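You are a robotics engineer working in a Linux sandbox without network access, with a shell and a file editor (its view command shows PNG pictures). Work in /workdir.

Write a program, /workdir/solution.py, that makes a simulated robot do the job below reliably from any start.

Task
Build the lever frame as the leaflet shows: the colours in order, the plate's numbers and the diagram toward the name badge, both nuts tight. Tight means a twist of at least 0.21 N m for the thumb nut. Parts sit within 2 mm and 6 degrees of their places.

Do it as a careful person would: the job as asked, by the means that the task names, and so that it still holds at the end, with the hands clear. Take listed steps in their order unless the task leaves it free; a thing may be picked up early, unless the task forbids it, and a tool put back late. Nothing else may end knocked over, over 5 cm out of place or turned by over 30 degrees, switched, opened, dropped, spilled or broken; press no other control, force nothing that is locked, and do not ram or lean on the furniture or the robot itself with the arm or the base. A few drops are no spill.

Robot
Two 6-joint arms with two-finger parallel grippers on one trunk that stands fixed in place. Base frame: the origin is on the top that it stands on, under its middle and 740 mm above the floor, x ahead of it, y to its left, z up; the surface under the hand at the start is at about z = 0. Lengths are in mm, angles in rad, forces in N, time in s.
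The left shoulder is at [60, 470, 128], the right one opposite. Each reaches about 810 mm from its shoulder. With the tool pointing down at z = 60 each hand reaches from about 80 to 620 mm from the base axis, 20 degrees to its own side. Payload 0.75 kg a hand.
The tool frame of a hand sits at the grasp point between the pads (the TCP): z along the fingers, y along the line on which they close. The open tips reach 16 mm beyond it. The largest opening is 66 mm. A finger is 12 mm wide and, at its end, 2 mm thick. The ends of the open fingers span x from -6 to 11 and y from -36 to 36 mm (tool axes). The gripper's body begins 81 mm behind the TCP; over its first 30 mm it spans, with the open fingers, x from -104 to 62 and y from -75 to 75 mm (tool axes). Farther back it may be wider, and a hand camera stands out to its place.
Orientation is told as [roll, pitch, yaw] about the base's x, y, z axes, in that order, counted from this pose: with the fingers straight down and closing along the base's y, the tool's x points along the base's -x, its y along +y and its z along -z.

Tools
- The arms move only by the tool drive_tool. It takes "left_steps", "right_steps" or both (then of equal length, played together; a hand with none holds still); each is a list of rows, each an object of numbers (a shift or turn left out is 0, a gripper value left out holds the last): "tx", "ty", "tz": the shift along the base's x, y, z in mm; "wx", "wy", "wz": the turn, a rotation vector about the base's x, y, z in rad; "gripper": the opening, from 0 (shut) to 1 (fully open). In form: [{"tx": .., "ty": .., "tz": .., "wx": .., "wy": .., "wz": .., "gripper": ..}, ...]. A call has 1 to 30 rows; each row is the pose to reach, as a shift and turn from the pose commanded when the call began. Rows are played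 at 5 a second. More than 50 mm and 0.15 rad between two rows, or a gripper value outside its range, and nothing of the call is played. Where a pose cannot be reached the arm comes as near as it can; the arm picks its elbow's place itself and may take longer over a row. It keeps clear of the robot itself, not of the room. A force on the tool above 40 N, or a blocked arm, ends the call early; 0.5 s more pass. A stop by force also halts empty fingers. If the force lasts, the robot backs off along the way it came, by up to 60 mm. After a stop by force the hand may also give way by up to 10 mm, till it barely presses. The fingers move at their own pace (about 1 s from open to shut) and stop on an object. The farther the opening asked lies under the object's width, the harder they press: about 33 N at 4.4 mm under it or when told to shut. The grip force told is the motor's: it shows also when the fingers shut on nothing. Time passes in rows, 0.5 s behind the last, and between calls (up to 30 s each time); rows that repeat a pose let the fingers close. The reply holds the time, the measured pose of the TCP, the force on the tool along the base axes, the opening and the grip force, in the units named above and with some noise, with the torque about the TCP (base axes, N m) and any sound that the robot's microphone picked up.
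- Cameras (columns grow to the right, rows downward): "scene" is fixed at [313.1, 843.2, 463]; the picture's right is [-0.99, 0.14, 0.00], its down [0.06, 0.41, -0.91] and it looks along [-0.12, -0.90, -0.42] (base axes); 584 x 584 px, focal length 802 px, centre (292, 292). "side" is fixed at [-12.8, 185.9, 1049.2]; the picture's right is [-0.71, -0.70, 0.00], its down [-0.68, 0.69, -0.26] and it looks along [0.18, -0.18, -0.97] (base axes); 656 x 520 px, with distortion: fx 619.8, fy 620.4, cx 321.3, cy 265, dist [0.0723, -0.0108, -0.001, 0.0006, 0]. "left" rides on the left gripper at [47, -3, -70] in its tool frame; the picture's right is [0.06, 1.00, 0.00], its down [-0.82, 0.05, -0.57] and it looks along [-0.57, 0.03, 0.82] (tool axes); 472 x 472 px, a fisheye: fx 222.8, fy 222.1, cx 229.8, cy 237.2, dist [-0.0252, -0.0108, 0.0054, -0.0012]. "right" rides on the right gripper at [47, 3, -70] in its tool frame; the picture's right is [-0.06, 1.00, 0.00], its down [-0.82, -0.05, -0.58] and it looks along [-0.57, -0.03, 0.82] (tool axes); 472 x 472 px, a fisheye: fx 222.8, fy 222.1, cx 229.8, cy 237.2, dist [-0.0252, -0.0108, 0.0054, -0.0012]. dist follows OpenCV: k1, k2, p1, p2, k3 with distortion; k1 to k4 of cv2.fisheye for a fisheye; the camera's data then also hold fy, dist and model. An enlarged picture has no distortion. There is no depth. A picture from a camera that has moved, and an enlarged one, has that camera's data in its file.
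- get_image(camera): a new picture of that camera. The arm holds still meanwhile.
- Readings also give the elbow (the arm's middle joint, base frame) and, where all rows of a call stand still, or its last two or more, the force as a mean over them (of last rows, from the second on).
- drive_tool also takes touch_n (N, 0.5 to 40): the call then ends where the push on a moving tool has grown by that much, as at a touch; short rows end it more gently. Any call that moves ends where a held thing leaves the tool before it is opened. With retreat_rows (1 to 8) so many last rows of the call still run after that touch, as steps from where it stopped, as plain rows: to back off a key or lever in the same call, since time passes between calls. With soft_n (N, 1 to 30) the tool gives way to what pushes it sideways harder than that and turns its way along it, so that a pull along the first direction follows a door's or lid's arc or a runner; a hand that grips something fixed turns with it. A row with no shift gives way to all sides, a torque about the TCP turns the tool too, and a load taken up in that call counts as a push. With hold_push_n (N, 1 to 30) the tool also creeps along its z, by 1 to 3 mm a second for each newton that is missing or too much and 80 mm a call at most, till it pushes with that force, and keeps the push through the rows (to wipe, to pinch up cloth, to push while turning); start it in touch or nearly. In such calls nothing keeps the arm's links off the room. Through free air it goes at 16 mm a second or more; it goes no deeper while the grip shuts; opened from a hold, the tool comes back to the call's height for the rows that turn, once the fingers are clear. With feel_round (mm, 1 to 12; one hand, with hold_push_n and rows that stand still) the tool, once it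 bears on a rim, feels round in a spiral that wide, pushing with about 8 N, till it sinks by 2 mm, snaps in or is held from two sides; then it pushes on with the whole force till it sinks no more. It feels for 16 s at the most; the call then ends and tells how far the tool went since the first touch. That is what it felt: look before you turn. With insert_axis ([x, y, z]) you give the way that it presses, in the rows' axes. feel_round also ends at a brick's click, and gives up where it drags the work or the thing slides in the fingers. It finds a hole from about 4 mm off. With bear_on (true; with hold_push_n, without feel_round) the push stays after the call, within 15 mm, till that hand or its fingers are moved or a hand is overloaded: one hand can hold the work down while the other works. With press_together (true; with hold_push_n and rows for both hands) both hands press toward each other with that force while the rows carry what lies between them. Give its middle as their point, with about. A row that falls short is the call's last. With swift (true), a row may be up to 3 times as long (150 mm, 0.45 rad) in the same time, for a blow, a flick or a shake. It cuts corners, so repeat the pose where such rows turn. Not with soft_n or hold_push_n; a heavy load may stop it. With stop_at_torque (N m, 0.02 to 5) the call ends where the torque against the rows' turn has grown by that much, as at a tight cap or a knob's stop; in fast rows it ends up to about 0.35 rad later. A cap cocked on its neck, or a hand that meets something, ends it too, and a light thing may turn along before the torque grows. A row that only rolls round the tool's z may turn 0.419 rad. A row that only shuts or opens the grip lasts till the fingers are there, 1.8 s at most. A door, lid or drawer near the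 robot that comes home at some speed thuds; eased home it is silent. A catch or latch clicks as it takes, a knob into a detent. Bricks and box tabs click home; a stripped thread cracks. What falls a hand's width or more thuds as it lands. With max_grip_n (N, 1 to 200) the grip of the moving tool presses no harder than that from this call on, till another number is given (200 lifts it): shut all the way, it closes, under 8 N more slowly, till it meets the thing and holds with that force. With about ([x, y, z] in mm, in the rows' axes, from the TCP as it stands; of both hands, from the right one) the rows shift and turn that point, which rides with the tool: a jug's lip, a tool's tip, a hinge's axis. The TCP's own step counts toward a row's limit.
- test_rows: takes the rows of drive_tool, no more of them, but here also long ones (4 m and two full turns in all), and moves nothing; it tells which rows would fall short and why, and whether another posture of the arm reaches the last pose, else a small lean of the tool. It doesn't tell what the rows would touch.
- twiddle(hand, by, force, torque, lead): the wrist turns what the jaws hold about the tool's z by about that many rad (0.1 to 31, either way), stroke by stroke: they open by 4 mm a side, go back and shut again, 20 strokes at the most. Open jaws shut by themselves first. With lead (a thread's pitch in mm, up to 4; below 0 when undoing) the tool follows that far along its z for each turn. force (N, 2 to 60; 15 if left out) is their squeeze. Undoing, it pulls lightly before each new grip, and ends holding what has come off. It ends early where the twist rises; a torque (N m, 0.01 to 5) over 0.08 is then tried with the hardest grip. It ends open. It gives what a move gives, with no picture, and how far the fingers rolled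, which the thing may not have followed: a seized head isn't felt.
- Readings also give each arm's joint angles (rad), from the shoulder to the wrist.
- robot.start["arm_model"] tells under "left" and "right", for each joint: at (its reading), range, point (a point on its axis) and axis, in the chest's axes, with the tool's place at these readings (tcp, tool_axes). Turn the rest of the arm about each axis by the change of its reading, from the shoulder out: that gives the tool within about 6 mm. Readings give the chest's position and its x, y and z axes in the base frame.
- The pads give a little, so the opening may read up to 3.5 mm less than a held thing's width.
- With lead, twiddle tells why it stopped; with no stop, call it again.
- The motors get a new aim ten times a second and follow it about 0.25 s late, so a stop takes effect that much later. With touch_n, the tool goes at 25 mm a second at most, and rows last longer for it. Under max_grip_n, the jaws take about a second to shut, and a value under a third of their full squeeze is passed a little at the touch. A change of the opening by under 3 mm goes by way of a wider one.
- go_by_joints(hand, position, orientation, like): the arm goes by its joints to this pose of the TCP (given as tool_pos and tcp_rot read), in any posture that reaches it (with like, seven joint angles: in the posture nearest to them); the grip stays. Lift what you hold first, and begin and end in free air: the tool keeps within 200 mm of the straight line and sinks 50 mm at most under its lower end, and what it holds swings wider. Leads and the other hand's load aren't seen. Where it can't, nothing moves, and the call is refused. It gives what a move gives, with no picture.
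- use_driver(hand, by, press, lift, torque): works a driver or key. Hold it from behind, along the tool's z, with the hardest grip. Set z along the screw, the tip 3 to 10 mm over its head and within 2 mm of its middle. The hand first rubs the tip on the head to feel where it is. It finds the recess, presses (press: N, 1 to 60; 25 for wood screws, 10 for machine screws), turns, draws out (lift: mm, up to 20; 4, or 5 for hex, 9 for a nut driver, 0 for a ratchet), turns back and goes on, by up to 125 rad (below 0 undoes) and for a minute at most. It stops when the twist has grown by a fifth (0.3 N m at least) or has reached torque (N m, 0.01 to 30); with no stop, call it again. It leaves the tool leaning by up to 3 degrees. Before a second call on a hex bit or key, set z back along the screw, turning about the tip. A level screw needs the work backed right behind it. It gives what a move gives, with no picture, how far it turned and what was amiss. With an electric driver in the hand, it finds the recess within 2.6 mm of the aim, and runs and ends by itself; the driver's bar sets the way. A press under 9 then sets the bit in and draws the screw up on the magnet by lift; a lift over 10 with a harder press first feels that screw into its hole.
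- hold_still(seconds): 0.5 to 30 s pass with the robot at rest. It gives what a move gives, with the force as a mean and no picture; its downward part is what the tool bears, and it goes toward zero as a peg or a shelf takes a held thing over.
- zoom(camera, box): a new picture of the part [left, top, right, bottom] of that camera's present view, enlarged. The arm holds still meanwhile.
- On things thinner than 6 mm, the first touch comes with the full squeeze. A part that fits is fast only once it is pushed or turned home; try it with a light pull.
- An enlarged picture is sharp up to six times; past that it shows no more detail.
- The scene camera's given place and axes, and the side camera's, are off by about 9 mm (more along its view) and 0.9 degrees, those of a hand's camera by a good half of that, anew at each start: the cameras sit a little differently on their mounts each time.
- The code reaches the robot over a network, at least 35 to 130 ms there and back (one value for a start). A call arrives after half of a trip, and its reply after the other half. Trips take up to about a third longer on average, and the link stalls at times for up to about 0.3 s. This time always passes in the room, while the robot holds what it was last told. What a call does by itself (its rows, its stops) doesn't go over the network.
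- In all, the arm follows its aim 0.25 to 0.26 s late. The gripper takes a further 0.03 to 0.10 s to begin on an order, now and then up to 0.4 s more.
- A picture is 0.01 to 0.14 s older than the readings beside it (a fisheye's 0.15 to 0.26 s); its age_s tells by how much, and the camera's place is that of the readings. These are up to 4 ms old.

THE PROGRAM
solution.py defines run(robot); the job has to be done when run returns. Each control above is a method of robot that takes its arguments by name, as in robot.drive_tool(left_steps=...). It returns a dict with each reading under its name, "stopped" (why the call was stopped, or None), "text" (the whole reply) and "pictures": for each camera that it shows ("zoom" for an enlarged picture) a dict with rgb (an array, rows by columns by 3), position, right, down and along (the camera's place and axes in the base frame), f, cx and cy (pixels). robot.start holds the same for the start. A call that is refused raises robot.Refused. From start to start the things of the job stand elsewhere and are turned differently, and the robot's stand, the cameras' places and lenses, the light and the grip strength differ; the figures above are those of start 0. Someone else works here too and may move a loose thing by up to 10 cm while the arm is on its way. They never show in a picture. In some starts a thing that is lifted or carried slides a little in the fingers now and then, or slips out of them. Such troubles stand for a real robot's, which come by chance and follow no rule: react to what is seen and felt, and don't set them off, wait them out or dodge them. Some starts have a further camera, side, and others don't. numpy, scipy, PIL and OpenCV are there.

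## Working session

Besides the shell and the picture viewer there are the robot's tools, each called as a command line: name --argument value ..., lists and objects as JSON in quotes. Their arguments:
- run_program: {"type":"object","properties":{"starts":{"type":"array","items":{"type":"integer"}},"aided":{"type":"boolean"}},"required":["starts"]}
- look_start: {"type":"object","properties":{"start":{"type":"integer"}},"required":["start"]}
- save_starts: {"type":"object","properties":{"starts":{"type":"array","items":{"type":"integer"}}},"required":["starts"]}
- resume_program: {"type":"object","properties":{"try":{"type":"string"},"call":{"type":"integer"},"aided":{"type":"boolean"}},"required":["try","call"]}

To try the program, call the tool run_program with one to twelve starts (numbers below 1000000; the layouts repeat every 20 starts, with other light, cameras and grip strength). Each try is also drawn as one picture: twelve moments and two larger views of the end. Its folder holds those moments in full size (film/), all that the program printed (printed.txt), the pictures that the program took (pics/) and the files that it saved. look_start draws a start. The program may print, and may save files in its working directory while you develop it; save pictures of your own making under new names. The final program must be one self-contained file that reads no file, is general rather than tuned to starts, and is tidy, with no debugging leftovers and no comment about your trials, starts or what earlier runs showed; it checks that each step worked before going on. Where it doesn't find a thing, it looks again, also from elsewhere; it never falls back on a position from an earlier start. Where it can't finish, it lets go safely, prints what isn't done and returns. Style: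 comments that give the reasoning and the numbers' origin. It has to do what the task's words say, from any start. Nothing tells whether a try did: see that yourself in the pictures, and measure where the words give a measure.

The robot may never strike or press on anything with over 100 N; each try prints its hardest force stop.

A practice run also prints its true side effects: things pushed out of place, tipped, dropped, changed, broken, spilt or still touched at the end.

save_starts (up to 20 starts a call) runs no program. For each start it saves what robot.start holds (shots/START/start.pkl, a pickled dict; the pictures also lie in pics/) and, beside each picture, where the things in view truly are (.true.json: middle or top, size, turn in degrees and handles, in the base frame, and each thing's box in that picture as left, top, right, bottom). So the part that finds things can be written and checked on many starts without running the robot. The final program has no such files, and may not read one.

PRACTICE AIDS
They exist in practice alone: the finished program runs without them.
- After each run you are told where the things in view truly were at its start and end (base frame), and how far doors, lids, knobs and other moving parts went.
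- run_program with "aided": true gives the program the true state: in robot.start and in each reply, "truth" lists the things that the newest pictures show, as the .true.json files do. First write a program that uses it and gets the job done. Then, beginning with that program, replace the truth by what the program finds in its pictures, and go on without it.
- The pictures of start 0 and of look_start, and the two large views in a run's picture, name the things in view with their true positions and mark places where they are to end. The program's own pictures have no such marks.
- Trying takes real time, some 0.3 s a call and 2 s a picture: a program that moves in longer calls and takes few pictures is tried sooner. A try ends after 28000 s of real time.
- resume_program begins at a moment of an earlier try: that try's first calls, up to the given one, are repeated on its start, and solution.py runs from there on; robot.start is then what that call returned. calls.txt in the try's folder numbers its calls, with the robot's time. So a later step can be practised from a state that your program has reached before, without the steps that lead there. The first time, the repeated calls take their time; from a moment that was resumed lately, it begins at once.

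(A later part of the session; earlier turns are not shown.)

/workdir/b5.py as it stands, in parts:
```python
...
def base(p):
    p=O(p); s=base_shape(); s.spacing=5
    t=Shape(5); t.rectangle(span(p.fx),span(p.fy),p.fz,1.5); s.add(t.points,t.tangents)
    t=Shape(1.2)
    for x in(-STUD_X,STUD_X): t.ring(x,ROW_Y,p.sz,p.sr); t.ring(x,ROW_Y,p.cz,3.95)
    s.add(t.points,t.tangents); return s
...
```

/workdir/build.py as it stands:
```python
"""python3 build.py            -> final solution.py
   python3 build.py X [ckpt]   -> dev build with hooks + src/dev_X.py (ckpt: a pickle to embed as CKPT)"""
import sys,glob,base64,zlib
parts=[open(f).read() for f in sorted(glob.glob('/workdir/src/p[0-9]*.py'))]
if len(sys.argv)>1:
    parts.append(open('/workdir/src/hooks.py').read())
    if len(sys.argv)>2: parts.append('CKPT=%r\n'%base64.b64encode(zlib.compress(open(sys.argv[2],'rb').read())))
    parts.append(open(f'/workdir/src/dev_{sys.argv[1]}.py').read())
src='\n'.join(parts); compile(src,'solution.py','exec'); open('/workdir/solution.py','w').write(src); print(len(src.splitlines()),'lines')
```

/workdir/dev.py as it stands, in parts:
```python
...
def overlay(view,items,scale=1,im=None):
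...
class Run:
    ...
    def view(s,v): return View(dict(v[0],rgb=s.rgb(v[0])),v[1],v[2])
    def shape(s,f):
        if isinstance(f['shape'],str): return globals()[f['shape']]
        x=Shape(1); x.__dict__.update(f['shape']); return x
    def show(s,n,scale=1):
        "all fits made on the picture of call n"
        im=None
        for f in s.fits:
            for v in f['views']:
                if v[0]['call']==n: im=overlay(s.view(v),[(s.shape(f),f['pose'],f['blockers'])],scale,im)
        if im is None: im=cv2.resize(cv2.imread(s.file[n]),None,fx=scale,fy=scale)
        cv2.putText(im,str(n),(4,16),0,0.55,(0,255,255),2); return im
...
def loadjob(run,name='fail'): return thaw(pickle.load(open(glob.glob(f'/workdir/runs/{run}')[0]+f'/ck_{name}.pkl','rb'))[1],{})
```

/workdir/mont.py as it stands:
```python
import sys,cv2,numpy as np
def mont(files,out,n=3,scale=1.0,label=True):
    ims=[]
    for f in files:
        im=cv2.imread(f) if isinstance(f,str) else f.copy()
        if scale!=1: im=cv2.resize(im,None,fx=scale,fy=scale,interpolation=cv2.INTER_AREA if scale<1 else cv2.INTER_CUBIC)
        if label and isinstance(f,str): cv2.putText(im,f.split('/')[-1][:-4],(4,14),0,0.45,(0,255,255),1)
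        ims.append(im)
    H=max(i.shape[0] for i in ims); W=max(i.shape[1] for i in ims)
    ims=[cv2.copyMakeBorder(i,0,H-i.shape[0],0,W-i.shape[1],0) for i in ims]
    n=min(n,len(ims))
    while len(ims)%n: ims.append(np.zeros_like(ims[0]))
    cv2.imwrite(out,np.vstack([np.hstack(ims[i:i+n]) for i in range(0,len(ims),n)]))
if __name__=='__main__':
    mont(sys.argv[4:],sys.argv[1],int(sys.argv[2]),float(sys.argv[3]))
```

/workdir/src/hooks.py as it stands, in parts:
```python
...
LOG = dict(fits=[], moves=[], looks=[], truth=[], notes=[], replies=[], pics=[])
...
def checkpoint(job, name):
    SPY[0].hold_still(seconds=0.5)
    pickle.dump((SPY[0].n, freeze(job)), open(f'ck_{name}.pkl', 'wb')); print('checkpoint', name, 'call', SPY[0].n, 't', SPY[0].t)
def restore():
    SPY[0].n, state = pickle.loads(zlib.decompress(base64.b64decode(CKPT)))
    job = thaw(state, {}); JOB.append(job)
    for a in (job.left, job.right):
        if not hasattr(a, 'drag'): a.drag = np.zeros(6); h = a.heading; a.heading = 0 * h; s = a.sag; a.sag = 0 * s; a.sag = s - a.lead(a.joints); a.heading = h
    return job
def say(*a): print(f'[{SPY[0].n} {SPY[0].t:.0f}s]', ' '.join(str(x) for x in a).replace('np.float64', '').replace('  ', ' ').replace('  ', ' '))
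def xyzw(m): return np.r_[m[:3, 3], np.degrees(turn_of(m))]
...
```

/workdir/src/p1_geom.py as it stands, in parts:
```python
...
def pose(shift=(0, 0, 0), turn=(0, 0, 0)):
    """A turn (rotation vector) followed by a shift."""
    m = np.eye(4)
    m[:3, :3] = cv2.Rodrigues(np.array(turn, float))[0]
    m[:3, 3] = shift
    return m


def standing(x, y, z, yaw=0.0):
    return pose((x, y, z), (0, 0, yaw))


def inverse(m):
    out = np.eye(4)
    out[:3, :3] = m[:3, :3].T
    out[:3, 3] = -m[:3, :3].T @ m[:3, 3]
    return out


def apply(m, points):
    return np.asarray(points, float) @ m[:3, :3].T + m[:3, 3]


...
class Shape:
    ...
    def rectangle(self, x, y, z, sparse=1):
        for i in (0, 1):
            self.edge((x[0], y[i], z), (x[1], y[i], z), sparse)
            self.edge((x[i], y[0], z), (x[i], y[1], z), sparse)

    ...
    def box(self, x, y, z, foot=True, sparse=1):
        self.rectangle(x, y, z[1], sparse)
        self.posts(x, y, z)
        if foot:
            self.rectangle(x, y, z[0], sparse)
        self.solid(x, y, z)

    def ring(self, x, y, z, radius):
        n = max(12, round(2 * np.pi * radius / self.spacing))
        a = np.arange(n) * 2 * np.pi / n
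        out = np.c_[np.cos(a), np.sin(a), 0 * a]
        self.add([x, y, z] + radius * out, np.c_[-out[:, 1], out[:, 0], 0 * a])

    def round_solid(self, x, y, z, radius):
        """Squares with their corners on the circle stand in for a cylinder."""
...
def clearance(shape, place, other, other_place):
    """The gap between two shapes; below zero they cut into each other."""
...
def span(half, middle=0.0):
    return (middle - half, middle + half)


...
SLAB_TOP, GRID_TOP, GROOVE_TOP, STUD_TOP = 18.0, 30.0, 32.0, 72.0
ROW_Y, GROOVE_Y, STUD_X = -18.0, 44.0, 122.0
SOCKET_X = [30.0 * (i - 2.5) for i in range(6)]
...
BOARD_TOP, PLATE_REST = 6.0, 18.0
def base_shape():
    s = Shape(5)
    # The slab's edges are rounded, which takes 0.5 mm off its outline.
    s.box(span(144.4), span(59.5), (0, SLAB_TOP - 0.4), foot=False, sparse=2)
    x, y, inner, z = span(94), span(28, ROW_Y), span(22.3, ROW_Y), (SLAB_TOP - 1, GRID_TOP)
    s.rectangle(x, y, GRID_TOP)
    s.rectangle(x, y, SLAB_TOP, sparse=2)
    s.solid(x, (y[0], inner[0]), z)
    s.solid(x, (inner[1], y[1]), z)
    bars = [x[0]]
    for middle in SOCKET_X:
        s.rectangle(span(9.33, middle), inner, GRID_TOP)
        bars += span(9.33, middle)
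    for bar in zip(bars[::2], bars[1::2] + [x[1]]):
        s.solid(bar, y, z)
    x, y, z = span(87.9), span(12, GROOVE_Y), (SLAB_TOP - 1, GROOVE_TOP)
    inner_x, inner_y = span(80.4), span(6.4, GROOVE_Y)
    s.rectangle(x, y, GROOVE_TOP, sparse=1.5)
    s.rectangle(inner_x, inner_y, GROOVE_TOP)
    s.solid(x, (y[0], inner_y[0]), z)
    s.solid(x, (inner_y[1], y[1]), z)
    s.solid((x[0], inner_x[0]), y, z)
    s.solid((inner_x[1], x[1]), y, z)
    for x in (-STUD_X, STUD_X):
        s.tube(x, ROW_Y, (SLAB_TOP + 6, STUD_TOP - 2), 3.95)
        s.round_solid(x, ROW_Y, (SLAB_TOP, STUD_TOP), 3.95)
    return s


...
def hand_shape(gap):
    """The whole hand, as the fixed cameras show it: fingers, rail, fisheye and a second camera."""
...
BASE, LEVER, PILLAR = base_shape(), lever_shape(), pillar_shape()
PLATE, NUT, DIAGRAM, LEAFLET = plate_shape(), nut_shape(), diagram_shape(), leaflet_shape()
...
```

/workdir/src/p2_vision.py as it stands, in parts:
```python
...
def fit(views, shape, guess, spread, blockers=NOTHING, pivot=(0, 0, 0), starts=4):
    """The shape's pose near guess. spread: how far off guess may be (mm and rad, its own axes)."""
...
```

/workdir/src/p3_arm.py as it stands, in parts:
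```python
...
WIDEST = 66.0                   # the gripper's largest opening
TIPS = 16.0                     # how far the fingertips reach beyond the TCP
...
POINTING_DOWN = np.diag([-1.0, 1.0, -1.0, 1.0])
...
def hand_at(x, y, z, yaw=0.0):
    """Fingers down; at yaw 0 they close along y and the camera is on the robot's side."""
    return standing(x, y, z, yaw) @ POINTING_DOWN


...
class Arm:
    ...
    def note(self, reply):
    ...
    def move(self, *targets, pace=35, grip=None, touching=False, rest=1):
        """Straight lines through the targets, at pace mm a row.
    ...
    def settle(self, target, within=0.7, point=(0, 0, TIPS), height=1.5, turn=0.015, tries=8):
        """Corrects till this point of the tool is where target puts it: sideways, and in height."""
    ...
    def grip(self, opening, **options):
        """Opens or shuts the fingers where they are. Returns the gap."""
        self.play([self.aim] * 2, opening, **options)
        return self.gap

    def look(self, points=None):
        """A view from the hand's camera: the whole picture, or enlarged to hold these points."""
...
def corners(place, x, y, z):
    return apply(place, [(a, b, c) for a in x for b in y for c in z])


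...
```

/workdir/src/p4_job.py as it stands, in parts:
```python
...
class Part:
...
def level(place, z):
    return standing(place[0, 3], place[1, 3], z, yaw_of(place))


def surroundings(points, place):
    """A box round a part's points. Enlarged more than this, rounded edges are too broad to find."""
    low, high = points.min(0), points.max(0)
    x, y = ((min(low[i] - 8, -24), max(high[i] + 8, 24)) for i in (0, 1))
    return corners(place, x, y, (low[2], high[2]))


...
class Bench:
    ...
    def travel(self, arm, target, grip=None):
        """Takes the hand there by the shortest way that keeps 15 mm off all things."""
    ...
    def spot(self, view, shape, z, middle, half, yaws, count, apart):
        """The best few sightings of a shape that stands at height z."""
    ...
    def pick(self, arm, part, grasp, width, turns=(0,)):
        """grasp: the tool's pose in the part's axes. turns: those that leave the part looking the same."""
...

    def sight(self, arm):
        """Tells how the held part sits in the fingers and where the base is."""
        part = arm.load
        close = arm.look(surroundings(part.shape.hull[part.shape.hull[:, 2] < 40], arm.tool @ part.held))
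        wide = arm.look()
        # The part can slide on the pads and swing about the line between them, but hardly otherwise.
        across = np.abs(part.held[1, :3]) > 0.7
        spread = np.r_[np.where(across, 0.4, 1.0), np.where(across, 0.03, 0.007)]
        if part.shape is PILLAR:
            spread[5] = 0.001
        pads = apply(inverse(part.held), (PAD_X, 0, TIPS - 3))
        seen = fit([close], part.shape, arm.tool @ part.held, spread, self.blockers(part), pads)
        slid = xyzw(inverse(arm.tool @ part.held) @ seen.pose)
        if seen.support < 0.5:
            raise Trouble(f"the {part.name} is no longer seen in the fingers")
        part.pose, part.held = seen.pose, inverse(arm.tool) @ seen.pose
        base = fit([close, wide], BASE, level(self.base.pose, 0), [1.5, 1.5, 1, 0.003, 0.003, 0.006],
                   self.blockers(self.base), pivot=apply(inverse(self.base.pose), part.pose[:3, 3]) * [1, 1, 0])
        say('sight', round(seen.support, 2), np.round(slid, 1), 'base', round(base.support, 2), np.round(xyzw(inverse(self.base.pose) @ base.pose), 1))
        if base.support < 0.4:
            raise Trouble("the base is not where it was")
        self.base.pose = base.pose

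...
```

```bash
cd /workdir && cat b5.py && cat bundle.py && cat runs/020_start17/printed.txt && cat runs/018_start17/printed.txt
```

```text
from bundle import *
def base(p):
    p=O(p); s=base_shape(); s.spacing=5
    t=Shape(5); t.rectangle(span(p.fx),span(p.fy),p.fz,1.5); s.add(t.points,t.tangents)
    t=Shape(1.2)
    for x in(-STUD_X,STUD_X): t.ring(x,ROW_Y,p.sz,p.sr); t.ring(x,ROW_Y,p.cz,3.95)
    s.add(t.points,t.tangents); return s
par=dict(fx=144.6,fy=59.7,fz=.4,sz=72,sr=3.1,cz=71.1)
G=[]
for name in('014_start17','014_start16'):
    r=Run(name)
    for f in r.fits:
        if f['shape']=='BASE' and f['views'][0][0]['cam']=='zoom' and (f['n'] in(185,213) or f['n']<52 or 140<f['n']<165): G.append([f['pose'],[r.view(f['views'][0])],f['blockers']])
print(len(G))
par,_,J=bundle(base,par,list(par),G,(4,3,3,2,2),tilt=.002,zsd=.5)
ims=[overlay(v,[(s,p,b)],3) for v,s,p,b in J]
def crop(i,pt):
    v,s,p,b=J[i]; c=(v.pixels(apply(p,[pt]))[0]*3).astype(int); x,y=np.clip(c-220,0,ims[i].shape[0]-440); return ims[i][y:y+440,x:x+440]
print([j[0].lens['call'] for j in J])
mont([crop(0,(-122,-18,60)),crop(2,(122,-18,60)),crop(4,(-145,-50,10)),crop(5,(145,50,10)),crop(6,(-122,-18,60)),crop(8,(122,-18,60)),crop(5,(145,-18,10)),crop(0,(-100,-60,10))],'v/a.png',4); print('ok')
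from dev import *
def bundle(build,par,free,groups,reaches=(6,4,3,2,2),cam_sd=(.3,.0015),tilt=1e-4,zsd=1.0):
    """groups: list of [pose, [views], blockers]; shared pose per group, small camera error per view"""
    par=dict(par); nv=sum(len(g[1]) for g in groups); N=len(free)+6*len(groups)+6*nv
    x=np.zeros(N); sd=np.r_[[3.]*len(free),np.tile([10,10,zsd,tilt,tilt,.2],len(groups)),np.tile([cam_sd[0]]*3+[cam_sd[1]]*3,nv)]
    def P(x): return {**par,**{k:par[k]+x[i] for i,k in enumerate(free)}}
    for reach in reaches:
        sh=build(P(x)); alts=[]
        for i in range(len(free)):
            for e in (1e-3,-1e-3):
                y=x.copy(); y[i]+=e; a=build(P(y))
                if len(a.samples(np.array([500.,0,0]))[0])==len(sh.samples(np.array([500.,0,0]))[0]): break
            alts.append((a,e))
        J=[];r=[];w=[];k=len(free)+6*len(groups); items=[]
        for gi,(T,views,bl) in enumerate(groups):
            g=len(free)+6*gi
            for v in views:
                place=stepped(T,x[g:g+6]+x[k:k+6],(0,0,0)); o=Outline(v,sh,place,bl); items.append((v,sh,place,bl))
                d=v.edge_offsets(o.pixels,o.normals,reach); A=np.zeros((len(d),N)); A[:,g:g+6]=A[:,k:k+6]=np.einsum('ni,nij->nj',o.normals,o.motion)
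                eye=apply(inverse(place),v.camera[:3,3])
                for i,(a,e) in enumerate(alts): A[:,i]=((v.pixels(apply(place,a.samples(eye)[0][o.chosen]))-o.pixels)*o.normals).sum(1)/e
                ok=np.isfinite(d); J.append(A[ok]); r.append(d[ok]); w.append(o.weights[ok]); k+=6
        J=np.vstack(J); r=np.concatenate(r); w=np.concatenate(w); dx=np.zeros(N)
        for _ in range(5):
            W=w/(1+((r-J@dx)/(.3*reach))**2)*2; H=J.T*W@J+np.diag(sd**-2.); dx=np.linalg.solve(H,J.T@(W*r)-x/sd**2)
        x+=dx
    s=np.sqrt(np.diag(np.linalg.inv(H))); print(' '.join(f'{k}={par[k]+x[i]:.2f}({s[i]:.2f})' for i,k in enumerate(free)),'| med',np.median(abs(r)).round(2))
    out=[stepped(g[0],x[len(free)+6*i:len(free)+6*i+6],(0,0,0)) for i,g in enumerate(groups)]
    print('  z',[round(T[2,3],2) for T in out])
    return P(x),out,items
def show(items,out='v/a.png',n=4,scale=1): mont([overlay(v,[(s,p,b)],scale) for v,s,p,b in items],out,n)
def closeups(kind,runs=('011_start8','011_start9')):
    G=[]
    for n in runs:
        r=Run(n); places,tags=pickle.load(open(r.dir+'/places.pkl','rb')); T=places[kind]
        G.append([standing(*T[:3,3],yaw_of(T)),[r.view(l['view']) for l in r.looks if tags.get(l['n'])==kind],NOTHING])
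    return G
class O(dict): __getattr__=dict.__getitem__
[261 419s] [(array([ 197.75, -328.25, 6. , -0.02, -0.01, 20.07]), (0.8093621814476125), (78.32169409503474)), (array([ 198.14, -393.59, 6.18, 0. , -0.01, 19.04]), (0.8659896837331679), (69.83135266229786))]
[263 422s] check nut 0.86 [ 0.5 0.8 0.9 -0.1 -0.2 -4.7]
[268 428s] gap 26.9 24.4 [-0.4 0.6 0. 0.4 0.2 0.9]
[273 435s] sight 0.61 [ 1.5 -0.1 0.4 -0.3 -0.4 0.6] base 0.89 [ 0.2 0.3 -0. 0.1 0.2 0.2]
[276 437s] sight 0.66 [-0. -0.1 0.3 -0.2 0.3 0.8] base 0.88 [ 0.2 -0.1 -0.3 -0. -0.1 -0. ]
[279 440s] over [ 0.4 -0.3 75.8 0.1 -0.4 -0.3] [ -1.19 -0.1 19.22 3.62 179.62 0.09]
checkpoint overnut call 280 t 441.3
[281 444s] on [-0.1 -0. 72.1 0. -0.3 -0. ] [-2.0, -1.8, 12.5] [([270.0, -57.0, 78.0], -154.0, 3), ([199.0, -393.0, 13.0], 90.0, 0)]
[282 450s] 6.4 s [ 0.7 0.8 58.4 -0.2 0.5 -56.7] [([269.0, -55.0, 72.0], 150.0, 0), ([199.0, -393.0, 13.0], 90.0, 0)] [([275.0, 68.0, 36.0], -84.0, 0)] [([266.0, -5.0, 79.0], -84.0, 4)]
None ['time: 450.0', 'right_tool_pos: [269.0, -54.0, 76.4]', 'right_tcp_rot: [-0.024, -0.005, 0.668]', 'right_ft_force: [-0.4, -0.1, 1.4]', 'right_mean force: [-1.25, -1.96, 3.52]', 'right_ft_torque: [-0.04, -0.01, 0.02]', 'right_finger_gap: 42.1', 'right_grasp_force: 0.0', 'fingers rolled: 0.995', 'strokes: 1']
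[285 521s] 71.2 s [ -1.8 -8.6 54.2 -1.2 1.1 -152.2] [([269.0, -55.0, 71.0], 30.0, 0), ([199.0, -393.0, 13.0], 90.0, 0)] [([275.0, 68.0, 36.0], -84.0, 0)] [([265.0, -8.0, 79.0], -84.0, 0)]
the grip shut on nothing ['time: 521.2', 'right_tool_pos: [279.2, -53.8, 72.1]', 'right_tcp_rot: [0.003, -0.023, -0.998]', 'right_ft_force: [1.4, 0.5, 1.3]', 'right_mean force: [1.35, 0.46, 2.83]', 'right_ft_torque: [0.05, -0.04, -0.14]', 'right_finger_gap: 42.2', 'right_grasp_force: 13.5', 'fingers rolled: 2.601', 'strokes: 4', 'stopped: the grip shut on nothing']
[288 524s] 2.4 s [ -2.1 -8.6 54.2 -1.4 1.1 -152.7] [([269.0, -55.0, 71.0], 30.0, 0), ([199.0, -393.0, 13.0], 90.0, 0)] [([275.0, 68.0, 36.0], -84.0, 0)] [([265.0, -8.0, 79.0], -84.0, 0)]
the jaws are shut, and hold nothing ['time: 523.6', 'right_tool_pos: [279.2, -54.1, 72.1]', 'right_tcp_rot: [0.002, -0.025, -1.007]', 'right_ft_force: [0.4, 0.1, 0.2]', 'right_mean force: [1.16, 0.74, 0.3]', 'right_ft_torque: [0.08, -0.12, -0.15]', 'right_finger_gap: 42.0', 'right_grasp_force: 15.1', 'fingers rolled: 0.0', 'strokes: 0', 'stopped: the jaws are shut, and hold nothing']
calls 290 time 523.6 real 189
[227 377s] check plate 0.89 [-0.1 -0.5 1.6 -0. 0. -0.1]
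[232 384s] gap 49.7 24.0 [-0.5 0.6 -0.9 -0.3 0.2 0. ]
[237 390s] sight 0.86 [-1.4 0.4 1.1 -0.1 -0.2 -0.2] base 0.92 [ 0.1 0.6 -0.1 0. -0.1 -0.1]
[240 392s] sight 0.85 [-0. 0. -0.1 -0.1 -0. -0. ] base 0.94 [-0.3 0.1 -0.1 -0. -0. -0.1]
[240 392s] over [ -0.2 1.7 145.1 0. 0.1 -0.3]
[243 395s] sight 0.84 [-0. 0. 0.1 -0.1 -0. -0. ] base 0.95 [ 0.2 -0.3 0.3 0. 0. 0.1]
[243 395s] PLATE [ -1. 1.9 129. -0. 0.2 -0.1] [2.1, 6.1, -0.2]
[246 399s] sight 0.82 [-0. 0.1 0.1 -0.2 -0.1 -0. ] base 0.92 [ 0. 0.1 -0.4 -0.1 0. 0. ]
[246 399s] PLATE [ 1.2 -1. 80.1 0.2 0.1 -0. ] [1.0, 1.3, 0.4]
[249 403s] over [ 0.2 0.3 76.3 0.2 -0. 0.1]
[252 405s] sight 0.75 [ 0.1 -0. -0.7 -0.2 -0.5 0.1] base 0.97 [-0.2 -0.1 0.2 -0. -0. -0. ]
[252 405s] PLATE [ 1.1 -0.6 64.5 0.1 -0.4 0.1] [-0.5, 0.7, -0.1]
[255 408s] sight 0.72 [ 0. 0. -0.4 -0.1 -0.4 -0. ] base 0.96 [ 0.1 0.1 -0.1 -0. 0. -0. ]
[255 408s] PLATE [ 0.9 -0.8 58.7 0.3 0. 0. ] [-0.6, -0.4, 13.4]
checkpoint plate call 259 t 417.8
calls 259 time 417.8 real 62
```

View /workdir/start0/pics/000_scene.png

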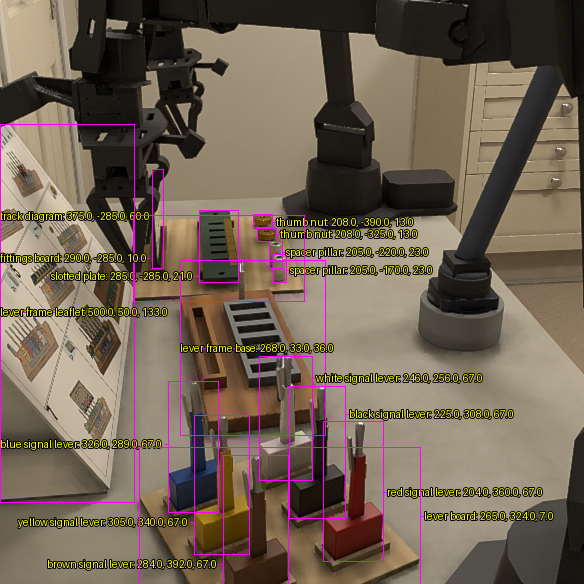

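View /workdir/v/a.png

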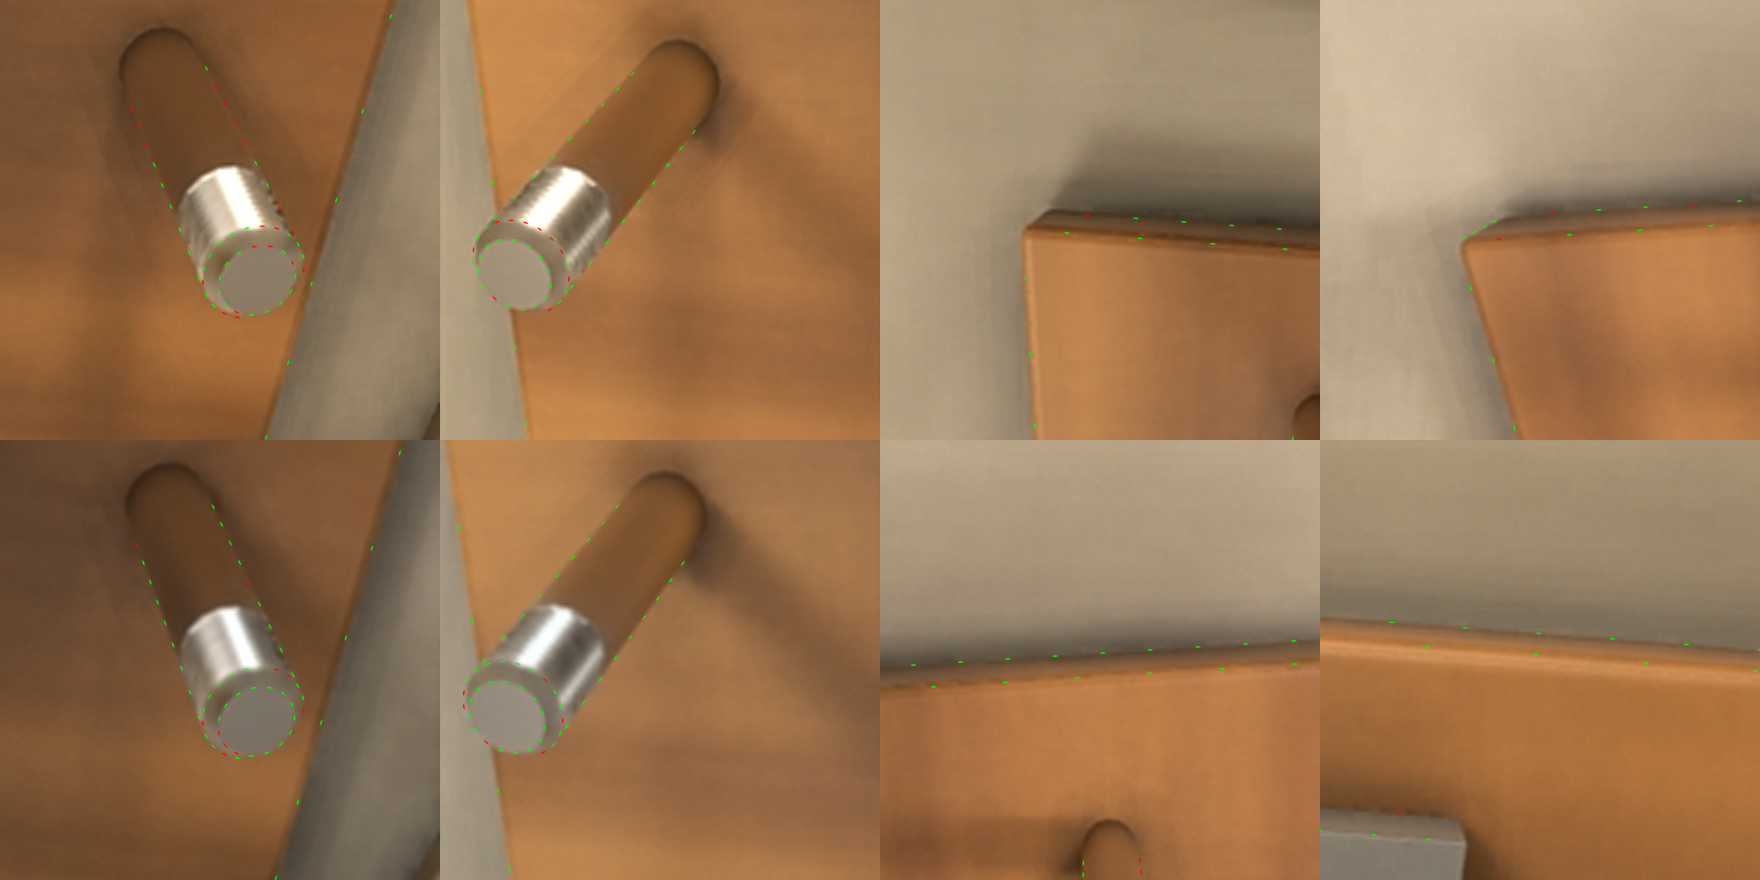

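```bash
cd /workdir && python3 - <<'E'
import re
p='src/p1_geom.py'; s=open(p).read()
s=s.replace("""    s.box(span(144.4), span(59.5), (0, SLAB_TOP - 0.4), foot=False, sparse=2)
""","""    s.box(span(144.4), span(59.5), (0, SLAB_TOP - 0.4), foot=False, sparse=2)
    s.rectangle(span(144.9), span(60), 0.3, sparse=2)
""")
s=s.replace("""        s.round_solid(x, ROW_Y, (SLAB_TOP, STUD_TOP), 3.95)
""","""        s.ring(x, ROW_Y, STUD_TOP - 0.1, 2.96)
        s.round_solid(x, ROW_Y, (SLAB_TOP, STUD_TOP - 1.5), 3.95)
""")
open(p,'w').write(s)
E
cat > t20.py <<'E'
from dev import *
r=Run('020_start17')
ims=[]
for f in r.fits:
    if f['shape']=='BASE':
        V=[r.view(v) for v in f['views']]
        for name,vs in (('both',V),('close',V[:1]),('wide',V[1:])):
            g=fit(vs,BASE,f['guess'],f['spread'],f['blockers'],f['pivot'])
            print(f['n'],name,round(g.support,2),round(g.count),np.round(apply(inverse(f['pose'])@g.pose,(122,-18,72))-(122,-18,72),2),np.round(apply(g.pose,(122,-18,72)),1))
            if name=='both': ims+= [overlay(v,[(BASE,g.pose,f['blockers'])],1.5) for v in V]
mont(ims,'v/a.png',4)
job=loadjob('018_start17','plate'); print(np.round(apply(job.base.pose,(122,-18,72)),1))
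a=job.right; print(a.points[-1],a.axes[-1],a.home_tool, np.cross(a.home_tool[:3,3]-a.points[-1],a.axes[-1]), a.limits)
nut=standing(STUD_X,ROW_Y,58,np.pi)
for gap in (28,36,40):
  print(gap,[(t,round(min(clearance(hand_shape(gap),nut@standing(0,0,0,np.radians(t))@hand_at(0,0,TIPS+4),LEVER,standing(x,ROW_Y,SLAB_TOP)) for x in SOCKET_X),1)) for t in range(-90,91,15)])
E
python3 t20.py
```

```text
273 both 0.89 61 [-0.31 -0.06  0.  ] [270.6 -55.8  71.9]
273 close 0.87 7 [-0.5  -0.12 -0.38] [270.5 -55.6  71.5]
273 wide 0.9 55 [-0.22 -0.21  0.38] [270.5 -55.9  72.2]
276 both 0.88 49 [-0.32  0.01 -0.04] [270.5 -55.9  71.6]
276 close 0.0 0 [-0.31  0.19  0.37] [270.7 -55.9  72. ]
276 wide 0.89 46 [-0.34 -0.41  0.55] [270.1 -55.9  72.2]
[269.9 -55.6  72.3]
[ 332.4 -120.   349.9] [-0.01 -0.01 -1.  ] [[  -1.     -0.     -0.01  331.4 ]
 [  -0.      1.     -0.01 -121.3 ]
 [   0.01   -0.01   -1.    254.9 ]
 [   0.      0.      0.      1.  ]] [-0.    0.05 -0.  ] [[-3.05  3.05]
 [-1.82  1.22]
 [ 0.03  3.11]
 [-3.05  3.05]
 [-1.83  2.2 ]
 [-3.05  3.05]]
28 [(-90, np.float64(-3.3)), (-75, np.float64(-6.9)), (-60, np.float64(-7.1)), (-45, np.float64(-3.4)), (-30, np.float64(2.9)), (-15, np.float64(8.8)), (0, np.float64(16.2)), (15, np.float64(9.1)), (30, np.float64(2.7)), (45, np.float64(-6.0)), (60, np.float64(-5.9)), (75, np.float64(-5.9)), (90, np.float64(-3.3))]
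36 [(-90, np.float64(-7.3)), (-75, np.float64(-10.9)), (-60, np.float64(-11.1)), (-45, np.float64(-3.4)), (-30, np.float64(2.9)), (-15, np.float64(9.8)), (0, np.float64(18.9)), (15, np.float64(9.5)), (30, np.float64(2.7)), (45, np.float64(-6.0)), (60, np.float64(-9.3)), (75, np.float64(-9.9)), (90, np.float64(-7.3))]
40 [(-90, np.float64(-9.3)), (-75, np.float64(-12.7)), (-60, np.float64(-13.1)), (-45, np.float64(-3.4)), (-30, np.float64(2.9)), (-15, np.float64(10.8)), (0, np.float64(19.2)), (15, np.float64(10.2)), (30, np.float64(2.7)), (45, np.float64(-6.0)), (60, np.float64(-11.3)), (75, np.float64(-11.9)), (90, np.float64(-9.3))]
```

```bash
cd /workdir && python3 - <<'E'
p='src/p4_job.py'; s=open(p).read()
s=s.replace('''    def sight(self, arm):
        """Tells how the held part sits in the fingers and where the base is."""
        part = arm.load
        close = arm.look(surroundings(part.shape.hull[part.shape.hull[:, 2] < 40], arm.tool @ part.held))
''','''    def sight(self, arm, mark=np.zeros((0, 3))):
        """Tells how the held part sits in the fingers and where the base is."""
        part = arm.load
        close = arm.look(np.vstack([mark, surroundings(part.shape.hull[part.shape.hull[:, 2] < 40], arm.tool @ part.held)]))
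''')
s=s.replace('''            spread[5] = 0.001
''','''            spread[5] = 0.001
        if part.shape is NUT:
            spread[5], spread[2] = 0.12, 0.5
''')
open(p,'w').write(s)
E
cat > src/dev_c.py <<'E'
def tr(name):
    return [(t['centre'], t['yaw'], t['tilt']) for t in LOG['truth'][-1][1] if t['name'] == name]
def roll(arm, angle, step=0.35, before=None, after=None, **opt):
    n = int(np.ceil(abs(angle) / step)); axis = arm.aim[:3, 2]
    rows = [dict(zip(('wx', 'wy', 'wz'), (axis * angle * (i + 1) / n).tolist())) for i in range(n)]
    if before is not None: rows.insert(0, dict(gripper=before / WIDEST))
    if after is not None: rows.append(dict(rows[-1], gripper=after / WIDEST))
    arm.note(arm.robot.drive_tool(**{arm.side + '_steps': rows}, **opt))
    arm.aim = arm.aim @ standing(0, 0, 0, angle)
    if arm.reply['stopped']: arm.aim = arm.read
    return arm.reply['stopped']
def experiment(robot):
    job = restore(); arm = job.right; job.parts = [p for p in job.parts if p not in job.nuts]
    job.travel(arm, hand_at(245, -290, 195)); S = job.spot(arm.look(), NUT, BOARD_TOP, (290, -285), (150, 150), [0, 10, 20], 2, 20)
    job.nuts = [Part('nut', NUT, level(f.pose, BOARD_TOP)) for f in S]; job.parts += job.nuts; nut = max(job.nuts, key=lambda p: p.pose[1, 3])
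    job.pick(arm, nut, hand_at(0, 0, TIPS + 4), 29, np.arange(12) * np.pi / 6)
    seat = standing(STUD_X, ROW_Y, 0, np.pi)
    def at(z, x=0): return job.base.pose @ seat @ standing(x, 0, z) @ inverse(nut.held)
    def off(): return np.round(xyzw(inverse(job.base.pose @ seat) @ arm.tool @ nut.held), 1)
    def hand(): return np.round(xyzw(inverse(job.base.pose @ seat) @ arm.tool @ POINTING_DOWN), 1)
    def mark(): return corners(job.base.pose @ seat, span(8), span(8), (58, 72))
    job.travel(arm, at(STUD_TOP + 30, 10)); job.sight(arm, mark()); arm.move(at(STUD_TOP + 18, 14), pace=10); job.sight(arm, mark())
    arm.move(at(STUD_TOP + 3), pace=5)
    arm.settle(at(STUD_TOP + 3), .5, nut.held[:3, 3]); say('over', off(), xyzw(nut.held))
    arm.move(at(STUD_TOP - 11), touching=True, pace=1); say('on', off(), arm.reply['right_ft_force'], tr('thumb nut'))
    job.sight(arm)
    checkpoint(job, 'onstud')
    roll(arm, np.pi / 6, 0.2); say(hand(), arm.reply['right_ft_torque'], arm.reply['right_ft_force'], tr('thumb nut'))
    arm.grip(37); arm.load = None
    arm.move(job.base.pose @ seat @ hand_at(0, 0, 65 + TIPS, -np.pi / 6), pace=5); arm.settle(job.base.pose @ seat @ hand_at(0, 0, 65 + TIPS, -np.pi / 6), 0.6)
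    for k in range(50):
        roll(arm, -np.pi / 3, 0.4, 37, 0); t0 = arm.reply['right_ft_torque']; g = arm.gap
        st = roll(arm, np.pi / 3, 0.18, stop_at_torque=0.12)
        say(k, g, hand(), t0[2], arm.reply['right_ft_torque'][2], arm.reply['right_ft_force'], tr('thumb nut')[:1], st)
        if k % 6 == 0 or st: job.sight0 = arm.look(surroundings(NUT.hull, job.base.pose @ seat @ pose((0, 0, 62)))); say(tr('thumb nut')); del job.sight0
        if st: break
    print(arm.reply['text'])
    checkpoint(job, 'snug')
E
python3 build.py c runs/018_start17/ck_plate.pkl
```

```text
1309 lines
```

resume_program --try "018_start17" --call 259 --aided true

```text
start 17: the program ran to its end; ended at 636 s after 110 calls; force stops 0; side effects: lev nut0 is still touched; picture: runs/021_start17/film.png
truly, at the start (base frame, mm): lever frame base middle [275.0, 68.0, 36.0], turned -84.0 degrees; yellow signal lever middle [323.0, 330.0, 67.0], turned -90.0 degrees; red signal lever middle [237.0, 386.0, 67.0], turned -90.0 degrees; blue signal lever middle [323.0, 274.0, 67.0], turned -90.0 degrees; black signal lever middle [237.0, 330.0, 67.0], turned -90.0 degrees; brown signal lever middle [323.0, 386.0, 67.0], turned -90.0 degrees; white signal lever middle [237.0, 274.0, 67.0], turned -90.0 degrees; slotted plate middle [276.0, -288.0, 21.0], turned -90.0 degrees; spacer pillar middle [195.0, -173.0, 23.0], turned -90.0 degrees; spacer pillar middle [195.0, -223.0, 23.0], turned -90.0 degrees; track diagram middle [366.0, -287.0, 60.0], turned -90.0 degrees; thumb nut middle [199.0, -328.0, 13.0], turned 90.0 degrees; thumb nut middle [199.0, -393.0, 13.0], turned 90.0 degrees; lever frame leaflet middle [489.0, 49.0, 133.0], turned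 -90.0 degrees; lever board middle [280.0, 330.0, 7.0], turned -90.0 degrees; fittings board middle [280.0, -288.0, 10.0], turned -90.0 degrees
truly, at the end (base frame, mm): lever frame base middle [274.0, 68.0, 36.0], turned -85.0 degrees; yellow signal lever middle [249.0, 141.0, 79.0], turned -85.0 degrees; red signal lever middle [252.0, 111.0, 79.0], turned -85.0 degrees; blue signal lever middle [255.0, 81.0, 79.0], turned -85.0 degrees; black signal lever middle [258.0, 51.0, 79.0], turned -85.0 degrees; brown signal lever middle [260.0, 22.0, 79.0], turned -85.0 degrees; white signal lever middle [263.0, -9.0, 79.0], turned -85.0 degrees; slotted plate middle [256.0, 66.0, 55.0], turned -85.0 degrees; spacer pillar middle [244.0, 188.0, 35.0], turned 136.0 degrees; spacer pillar middle [267.0, -55.0, 35.0], turned 5.0 degrees; track diagram middle [365.0, -287.0, 60.0], turned -90.0 degrees; thumb nut middle [267.0, -55.0, 64.0], turned 179.0 degrees; thumb nut middle [199.0, -393.0, 13.0], turned 90.0 degrees; lever board middle [280.0, 331.0, 7.0], turned -90.0 degrees; lever frame leaflet middle [489.0, 48.0, 133.0], turned -90.0 degrees; fittings board middle [280.0, -288.0, 10.0], turned -90.0 degrees
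4.7] [([268.0, -55.0, 66.0], 36.0, 0)] None
[346 586s] [([268.0, -55.0, 66.0], 36.0, 0), ([199.0, -393.0, 13.0], 90.0, 0)]
[348 591s] 25 27.1 [ -4.3 4. 75.3 0.6 1.3 -29.5] 0.05 0.05 [-4.0, -7.7, 10.1] [([268.0, -55.0, 66.0], -28.0, 0)] None
[350 596s] 26 26.9 [ -3.1 3.8 75.5 0.5 1. -29.5] 0.02 0.06 [-2.8, -3.7, 2.4] [([268.0, -55.0, 66.0], -93.0, 0)] None
[352 601s] 27 26.9 [ -4.1 4.7 75.8 0.8 1.2 -29. ] -0.02 0.04 [-4.4, -5.7, 7.4] [([268.0, -55.0, 66.0], -150.0, 0)] None
[354 606s] 28 26.8 [ -4.4 4. 75.9 0.6 1.4 -29.3] 0.01 0.1 [-4.8, -7.7, 5.8] [([268.0, -55.0, 66.0], 142.0, 0)] None
[356 611s] 29 27.0 [ -2.6 4. 75.6 0.5 0.9 -29.2] 0.01 0.03 [-2.1, -3.7, 5.4] [([268.0, -55.0, 65.0], 86.0, 0)] None
[358 616s] 30 27.7 [ -2.9 4.1 75.6 0.6 1.1 -29.3] -0.01 0.06 [-1.9, -2.4, 4.9] [([268.0, -55.0, 65.0], 24.0, 0)] None
[359 616s] [([268.0, -55.0, 65.0], 23.0, 0), ([199.0, -393.0, 13.0], 90.0, 0)]
[361 621s] 31 26.7 [ -3.7 4.3 75.3 0.6 1.3 -29.2] -0.06 0.09 [-3.9, -5.6, 6.5] [([268.0, -55.0, 65.0], -42.0, 0)] None
[363 626s] 32 27.3 [ -1.8 3.9 75.7 0.4 0.8 -29.2] -0.05 0.0 [-1.6, -3.0, 6.1] [([268.0, -55.0, 65.0], -96.0, 0)] None
[365 631s] 33 27.7 [ -3.1 4.4 75.7 0.6 1.1 -29.3] 0.01 0.06 [-3.0, -3.8, 5.8] [([268.0, -55.0, 64.0], -157.0, 0)] None
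[367 635s] 34 27.0 [-3.9 0.6 75.7 0.6 0.7 12.3] -0.02 -0.16 [-0.4, -1.6, -2.1] [([267.0, -55.0, 64.0], 179.0, 0)] stopped in row 3 (right hand): the torque grew by the amount asked; the commanded pose is now the measured one
[368 635s] [([267.0, -55.0, 64.0], 179.0, 0), ([199.0, -393.0, 13.0], 90.0, 0)]
time: 635.1
left_tool_pos: [293.9, 312.9, 232.2]
left_tcp_rot: [0.024, -0.039, -0.031]
left_ft_force: [0.1, -0.6, -0.6]
left_ft_torque: [-0.04, 0.0, 0.0]
left_finger_gap: 29.0
left_grasp_force: 0.0
left_joint angles: [0.621, -0.267, 0.0, 1.843, -0.042, 1.548, 0.59]
left_elbow: [42.1, 482.1, 435.9]
right_tool_pos: [270.2, -57.7, 75.2]
right_tcp_rot: [-0.01, 0.025, 1.911]
right_ft_force: [-0.4, -1.6, -2.1]
right_ft_torque: [0.07, -0.07, -0.16]
right_finger_gap: 27.3
right_grasp_force: 24.2
right_joint angles: [1.11, 0.44, 0.0, 1.47, -0.026, 1.243, -0.794]
right_elbow: [141.6, -307.1, 376.2]
right joints allow a turn about the tool's z of: [3.84, -2.094]
chest position: [0.1, 0.2, 128.1]
chest axes: [[1.0, 0.0, 0.0], [0.0, 1.0, 0.0], [0.0, 0.0, 1.0]]
stopped in row 3 (right hand): the torque grew by the amount asked; the commanded pose is now the measured one
checkpoint snug call 369 t 636.4
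calls 369 time 636.4 real 510
```

```bash
cd /workdir && head -48 runs/021_start17/printed.txt | cut -c1-190; cat > t21.py <<'E'
from dev import *
r=Run('021_start17')
ns=sorted(r.file); print(ns)
mont([r.show(n,1) for n in ns[2:8]+ns[-2:]],'v/a.png',4)
E
python3 t21.py
```

```text
[263 422s] check nut 0.87 [ 0.5 0.8 0.9 -0.1 -0.2 -4.7]
[270 430s] gap 26.9 24.1 [-0.3 -0.7 -0.8 -0. 0. -0.1]
[275 437s] sight 0.82 [ 1.2 -0. 0.5 0.3 0.3 6.6] base 0.85 [ 0.4 -0.3 1.1 0. 0. 0. ]
[278 439s] sight 0.89 [ 0.1 -0.1 0.1 0.3 0.2 0.4] base 0.85 [ 0.3 -0.4 -0.9 0. -0.1 0.1]
[280 442s] over [-0. 0. 74.5 0.2 0.1 -0.1] [ -1.06 -0.13 20.17 -10.74 -179.2  0.86]
[281 446s] on [ 1.3 -0.4 64.9 -0.2 -0.4 0.2] [-0.2, -0.5, 11.7] [([269.0, -56.0, 74.0], -159.0, 11), ([199.0, -393.0, 13.0], 90.0, 0)]
[283 446s] sight 0.7 [ 0.1 0.2 2.2 0. -5.5 1.1] base 0.89 [-0.7 0.6 -0.1 -0. 0.1 0. ]
checkpoint onstud call 284 t 447.3
[285 448s] [ 0.3 0.8 83.5 -0.8 -1.2 -36.3] [-0.03, 0.02, 0.0] [0.8, 3.4, 7.4] [([269.0, -55.0, 72.0], 172.0, 0), ([199.0, -393.0, 13.0], 90.0, 0)]
[293 461s] 0 27.7 [ -3. 2.3 77.2 0.5 0.9 -29.5] -0.03 0.03 [-3.1, -4.2, 6.0] [([269.0, -55.0, 72.0], 111.0, 0)] None
[294 461s] [([269.0, -55.0, 72.0], 111.0, 0), ([199.0, -393.0, 13.0], 90.0, 0)]
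[296 466s] 1 26.9 [ -2.9 2.6 76.7 0.3 0.9 -29.6] -0.01 -0.02 [-1.9, -3.5, 5.5] [([269.0, -55.0, 71.0], 42.0, 0)] None
[298 471s] 2 27.8 [ -3.5 2.9 76.2 0.5 1. -29.4] -0.04 0.02 [-2.3, -3.1, 5.2] [([269.0, -55.0, 71.0], -22.0, 0)] None
[300 477s] 3 27.0 [ -3. 2.5 76.1 0.5 0.9 -29.3] 0.0 0.02 [-3.1, -2.9, 7.9] [([269.0, -55.0, 71.0], -91.0, 0)] None
[302 483s] 4 27.1 [ -3.4 3.3 76. 0.5 1.1 -29.6] 0.01 -0.02 [-2.9, -2.2, 5.1] [([269.0, -55.0, 71.0], -151.0, 0)] None
[304 488s] 5 27.1 [ -4.6 3.3 75.7 0.5 1. -29.4] -0.03 0.05 [-3.7, -5.2, 0.0] [([269.0, -55.0, 71.0], 139.0, 0)] None
[306 493s] 6 27.0 [ -3. 3.2 76.7 0.5 0.9 -29.2] 0.02 0.04 [-3.3, -5.1, 6.0] [([269.0, -55.0, 70.0], 77.0, 0)] None
[307 493s] [([269.0, -55.0, 70.0], 77.0, 0), ([199.0, -393.0, 13.0], 90.0, 0)]
[309 499s] 7 26.9 [ -3.8 3.1 77. 0.6 1.1 -29.4] -0.02 0.07 [-4.4, -7.2, 4.2] [([269.0, -55.0, 70.0], 4.0, 0)] None
[311 504s] 8 27.0 [ -2.4 3.1 76.7 0.6 0.8 -29. ] -0.04 0.06 [-1.4, -2.1, 3.5] [([269.0, -55.0, 70.0], -55.0, 0)] None
[313 509s] 9 27.3 [ -3.3 3.3 76.7 0.5 1.1 -29.3] 0.02 0.02 [-1.9, -3.6, 4.4] [([269.0, -55.0, 70.0], -115.0, 0)] None
[315 515s] 10 27.4 [ -2.7 3. 76.4 0.4 0.8 -29.2] -0.07 0.03 [-0.7, -2.3, 5.5] [([269.0, -55.0, 69.0], -179.0, 0)] None
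[317 520s] 11 27.9 [ -2.3 3.2 76.4 0.4 0.8 -29.2] 0.01 0.03 [-1.9, -2.0, 4.5] [([269.0, -55.0, 69.0], 122.0, 0)] None
[319 525s] 12 27.9 [ -3. 2.6 76.1 0.5 1. -29.3] 0.02 0.02 [-1.8, -4.5, 5.7] [([268.0, -55.0, 69.0], 56.0, 0)] None
[320 525s] [([268.0, -55.0, 69.0], 56.0, 0), ([199.0, -393.0, 13.0], 90.0, 0)]
[322 531s] 13 26.8 [ -2.2 3. 76.2 0.4 0.8 -29.6] -0.03 0.0 [-1.4, -2.7, 3.9] [([268.0, -55.0, 69.0], -4.0, 0)] None
[324 536s] 14 28.5 [ -1.7 2.7 76.2 0.5 0.6 -29.1] -0.02 0.06 [-2.5, -0.5, 3.6] [([268.0, -55.0, 69.0], -63.0, 0)] None
[326 540s] 15 27.4 [ -2.6 2.4 75.8 0.5 0.9 -29.7] 0.06 0.0 [-1.0, -2.6, 3.8] [([268.0, -55.0, 68.0], -129.0, 0)] None
[328 545s] 16 27.2 [ -1.8 2.8 75.4 0.4 0.6 -29.5] -0.01 0.06 [-2.9, -1.5, 0.0] [([268.0, -55.0, 68.0], 175.0, 0)] None
[330 550s] 17 27.3 [ -3.3 3.4 75.5 0.5 1.1 -29.5] -0.02 0.06 [-3.0, -3.4, 3.1] [([268.0, -55.0, 68.0], 113.0, 0)] None
[332 555s] 18 26.8 [ -4. 3.8 75.3 0.6 1.3 -29.3] -0.05 0.05 [-4.6, -5.5, 4.9] [([268.0, -55.0, 68.0], 46.0, 0)] None
[333 555s] [([268.0, -55.0, 68.0], 46.0, 0), ([199.0, -393.0, 13.0], 90.0, 0)]
[335 560s] 19 27.2 [ -2.9 3.7 75. 0.5 1.1 -29.2] 0.0 0.05 [-2.8, -3.8, 2.0] [([268.0, -55.0, 67.0], -13.0, 0)] None
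[337 566s] 20 26.9 [ -4.5 3.8 75.3 0.6 1.4 -29.3] -0.04 0.05 [-5.2, -4.5, 6.8] [([268.0, -55.0, 67.0], -83.0, 0)] None
[339 570s] 21 27.2 [ -2.2 3.4 76. 0.5 1. -29.2] 0.01 0.02 [-2.1, -2.2, 2.5] [([268.0, -55.0, 67.0], -139.0, 0)] None
[341 576s] 22 28.0 [ -1.9 3.3 75.6 0.4 0.8 -29.1] -0.03 0.03 [-1.6, -1.6, 6.9] [([268.0, -55.0, 67.0], 163.0, 0)] None
[343 581s] 23 26.9 [ -3.5 3.2 75.6 0.5 1.1 -29. ] -0.03 0.06 [-3.1, -4.0, 8.1] [([268.0, -55.0, 67.0], 95.0, 0)] None
[345 586s] 24 27.5 [ -2.4 3.8 75.4 0.5 0.9 -29.5] -0.05 0.04 [-3.2, -2.1, 4.7] [([268.0, -55.0, 66.0], 36.0, 0)] None
[346 586s] [([268.0, -55.0, 66.0], 36.0, 0), ([199.0, -393.0, 13.0], 90.0, 0)]
[348 591s] 25 27.1 [ -4.3 4. 75.3 0.6 1.3 -29.5] 0.05 0.05 [-4.0, -7.7, 10.1] [([268.0, -55.0, 66.0], -28.0, 0)] None
[350 596s] 26 26.9 [ -3.1 3.8 75.5 0.5 1. -29.5] 0.02 0.06 [-2.8, -3.7, 2.4] [([268.0, -55.0, 66.0], -93.0, 0)] None
[352 601s] 27 26.9 [ -4.1 4.7 75.8 0.8 1.2 -29. ] -0.02 0.04 [-4.4, -5.7, 7.4] [([268.0, -55.0, 66.0], -150.0, 0)] None
[354 606s] 28 26.8 [ -4.4 4. 75.9 0.6 1.4 -29.3] 0.01 0.1 [-4.8, -7.7, 5.8] [([268.0, -55.0, 66.0], 142.0, 0)] None
[356 611s] 29 27.0 [ -2.6 4. 75.6 0.5 0.9 -29.2] 0.01 0.03 [-2.1, -3.7, 5.4] [([268.0, -55.0, 65.0], 86.0, 0)] None
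[358 616s] 30 27.7 [ -2.9 4.1 75.6 0.6 1.1 -29.3] -0.01 0.06 [-1.9, -2.4, 4.9] [([268.0, -55.0, 65.0], 24.0, 0)] None
[359 616s] [([268.0, -55.0, 65.0], 23.0, 0), ([199.0, -393.0, 13.0], 90.0, 0)]
[361 621s] 31 26.7 [ -3.7 4.3 75.3 0.6 1.3 -29.2] -0.06 0.09 [-3.9, -5.6, 6.5] [([268.0, -55.0, 65.0], -42.0, 0)] None
[363 626s] 32 27.3 [ -1.8 3.9 75.7 0.4 0.8 -29.2] -0.05 0.0 [-1.6, -3.0, 6.1] [([268.0, -55.0, 65.0], -96.0, 0)] None
[261, 263, 274, 275, 277, 278, 282, 283, 294, 307, 320, 333, 346, 359, 368]
```

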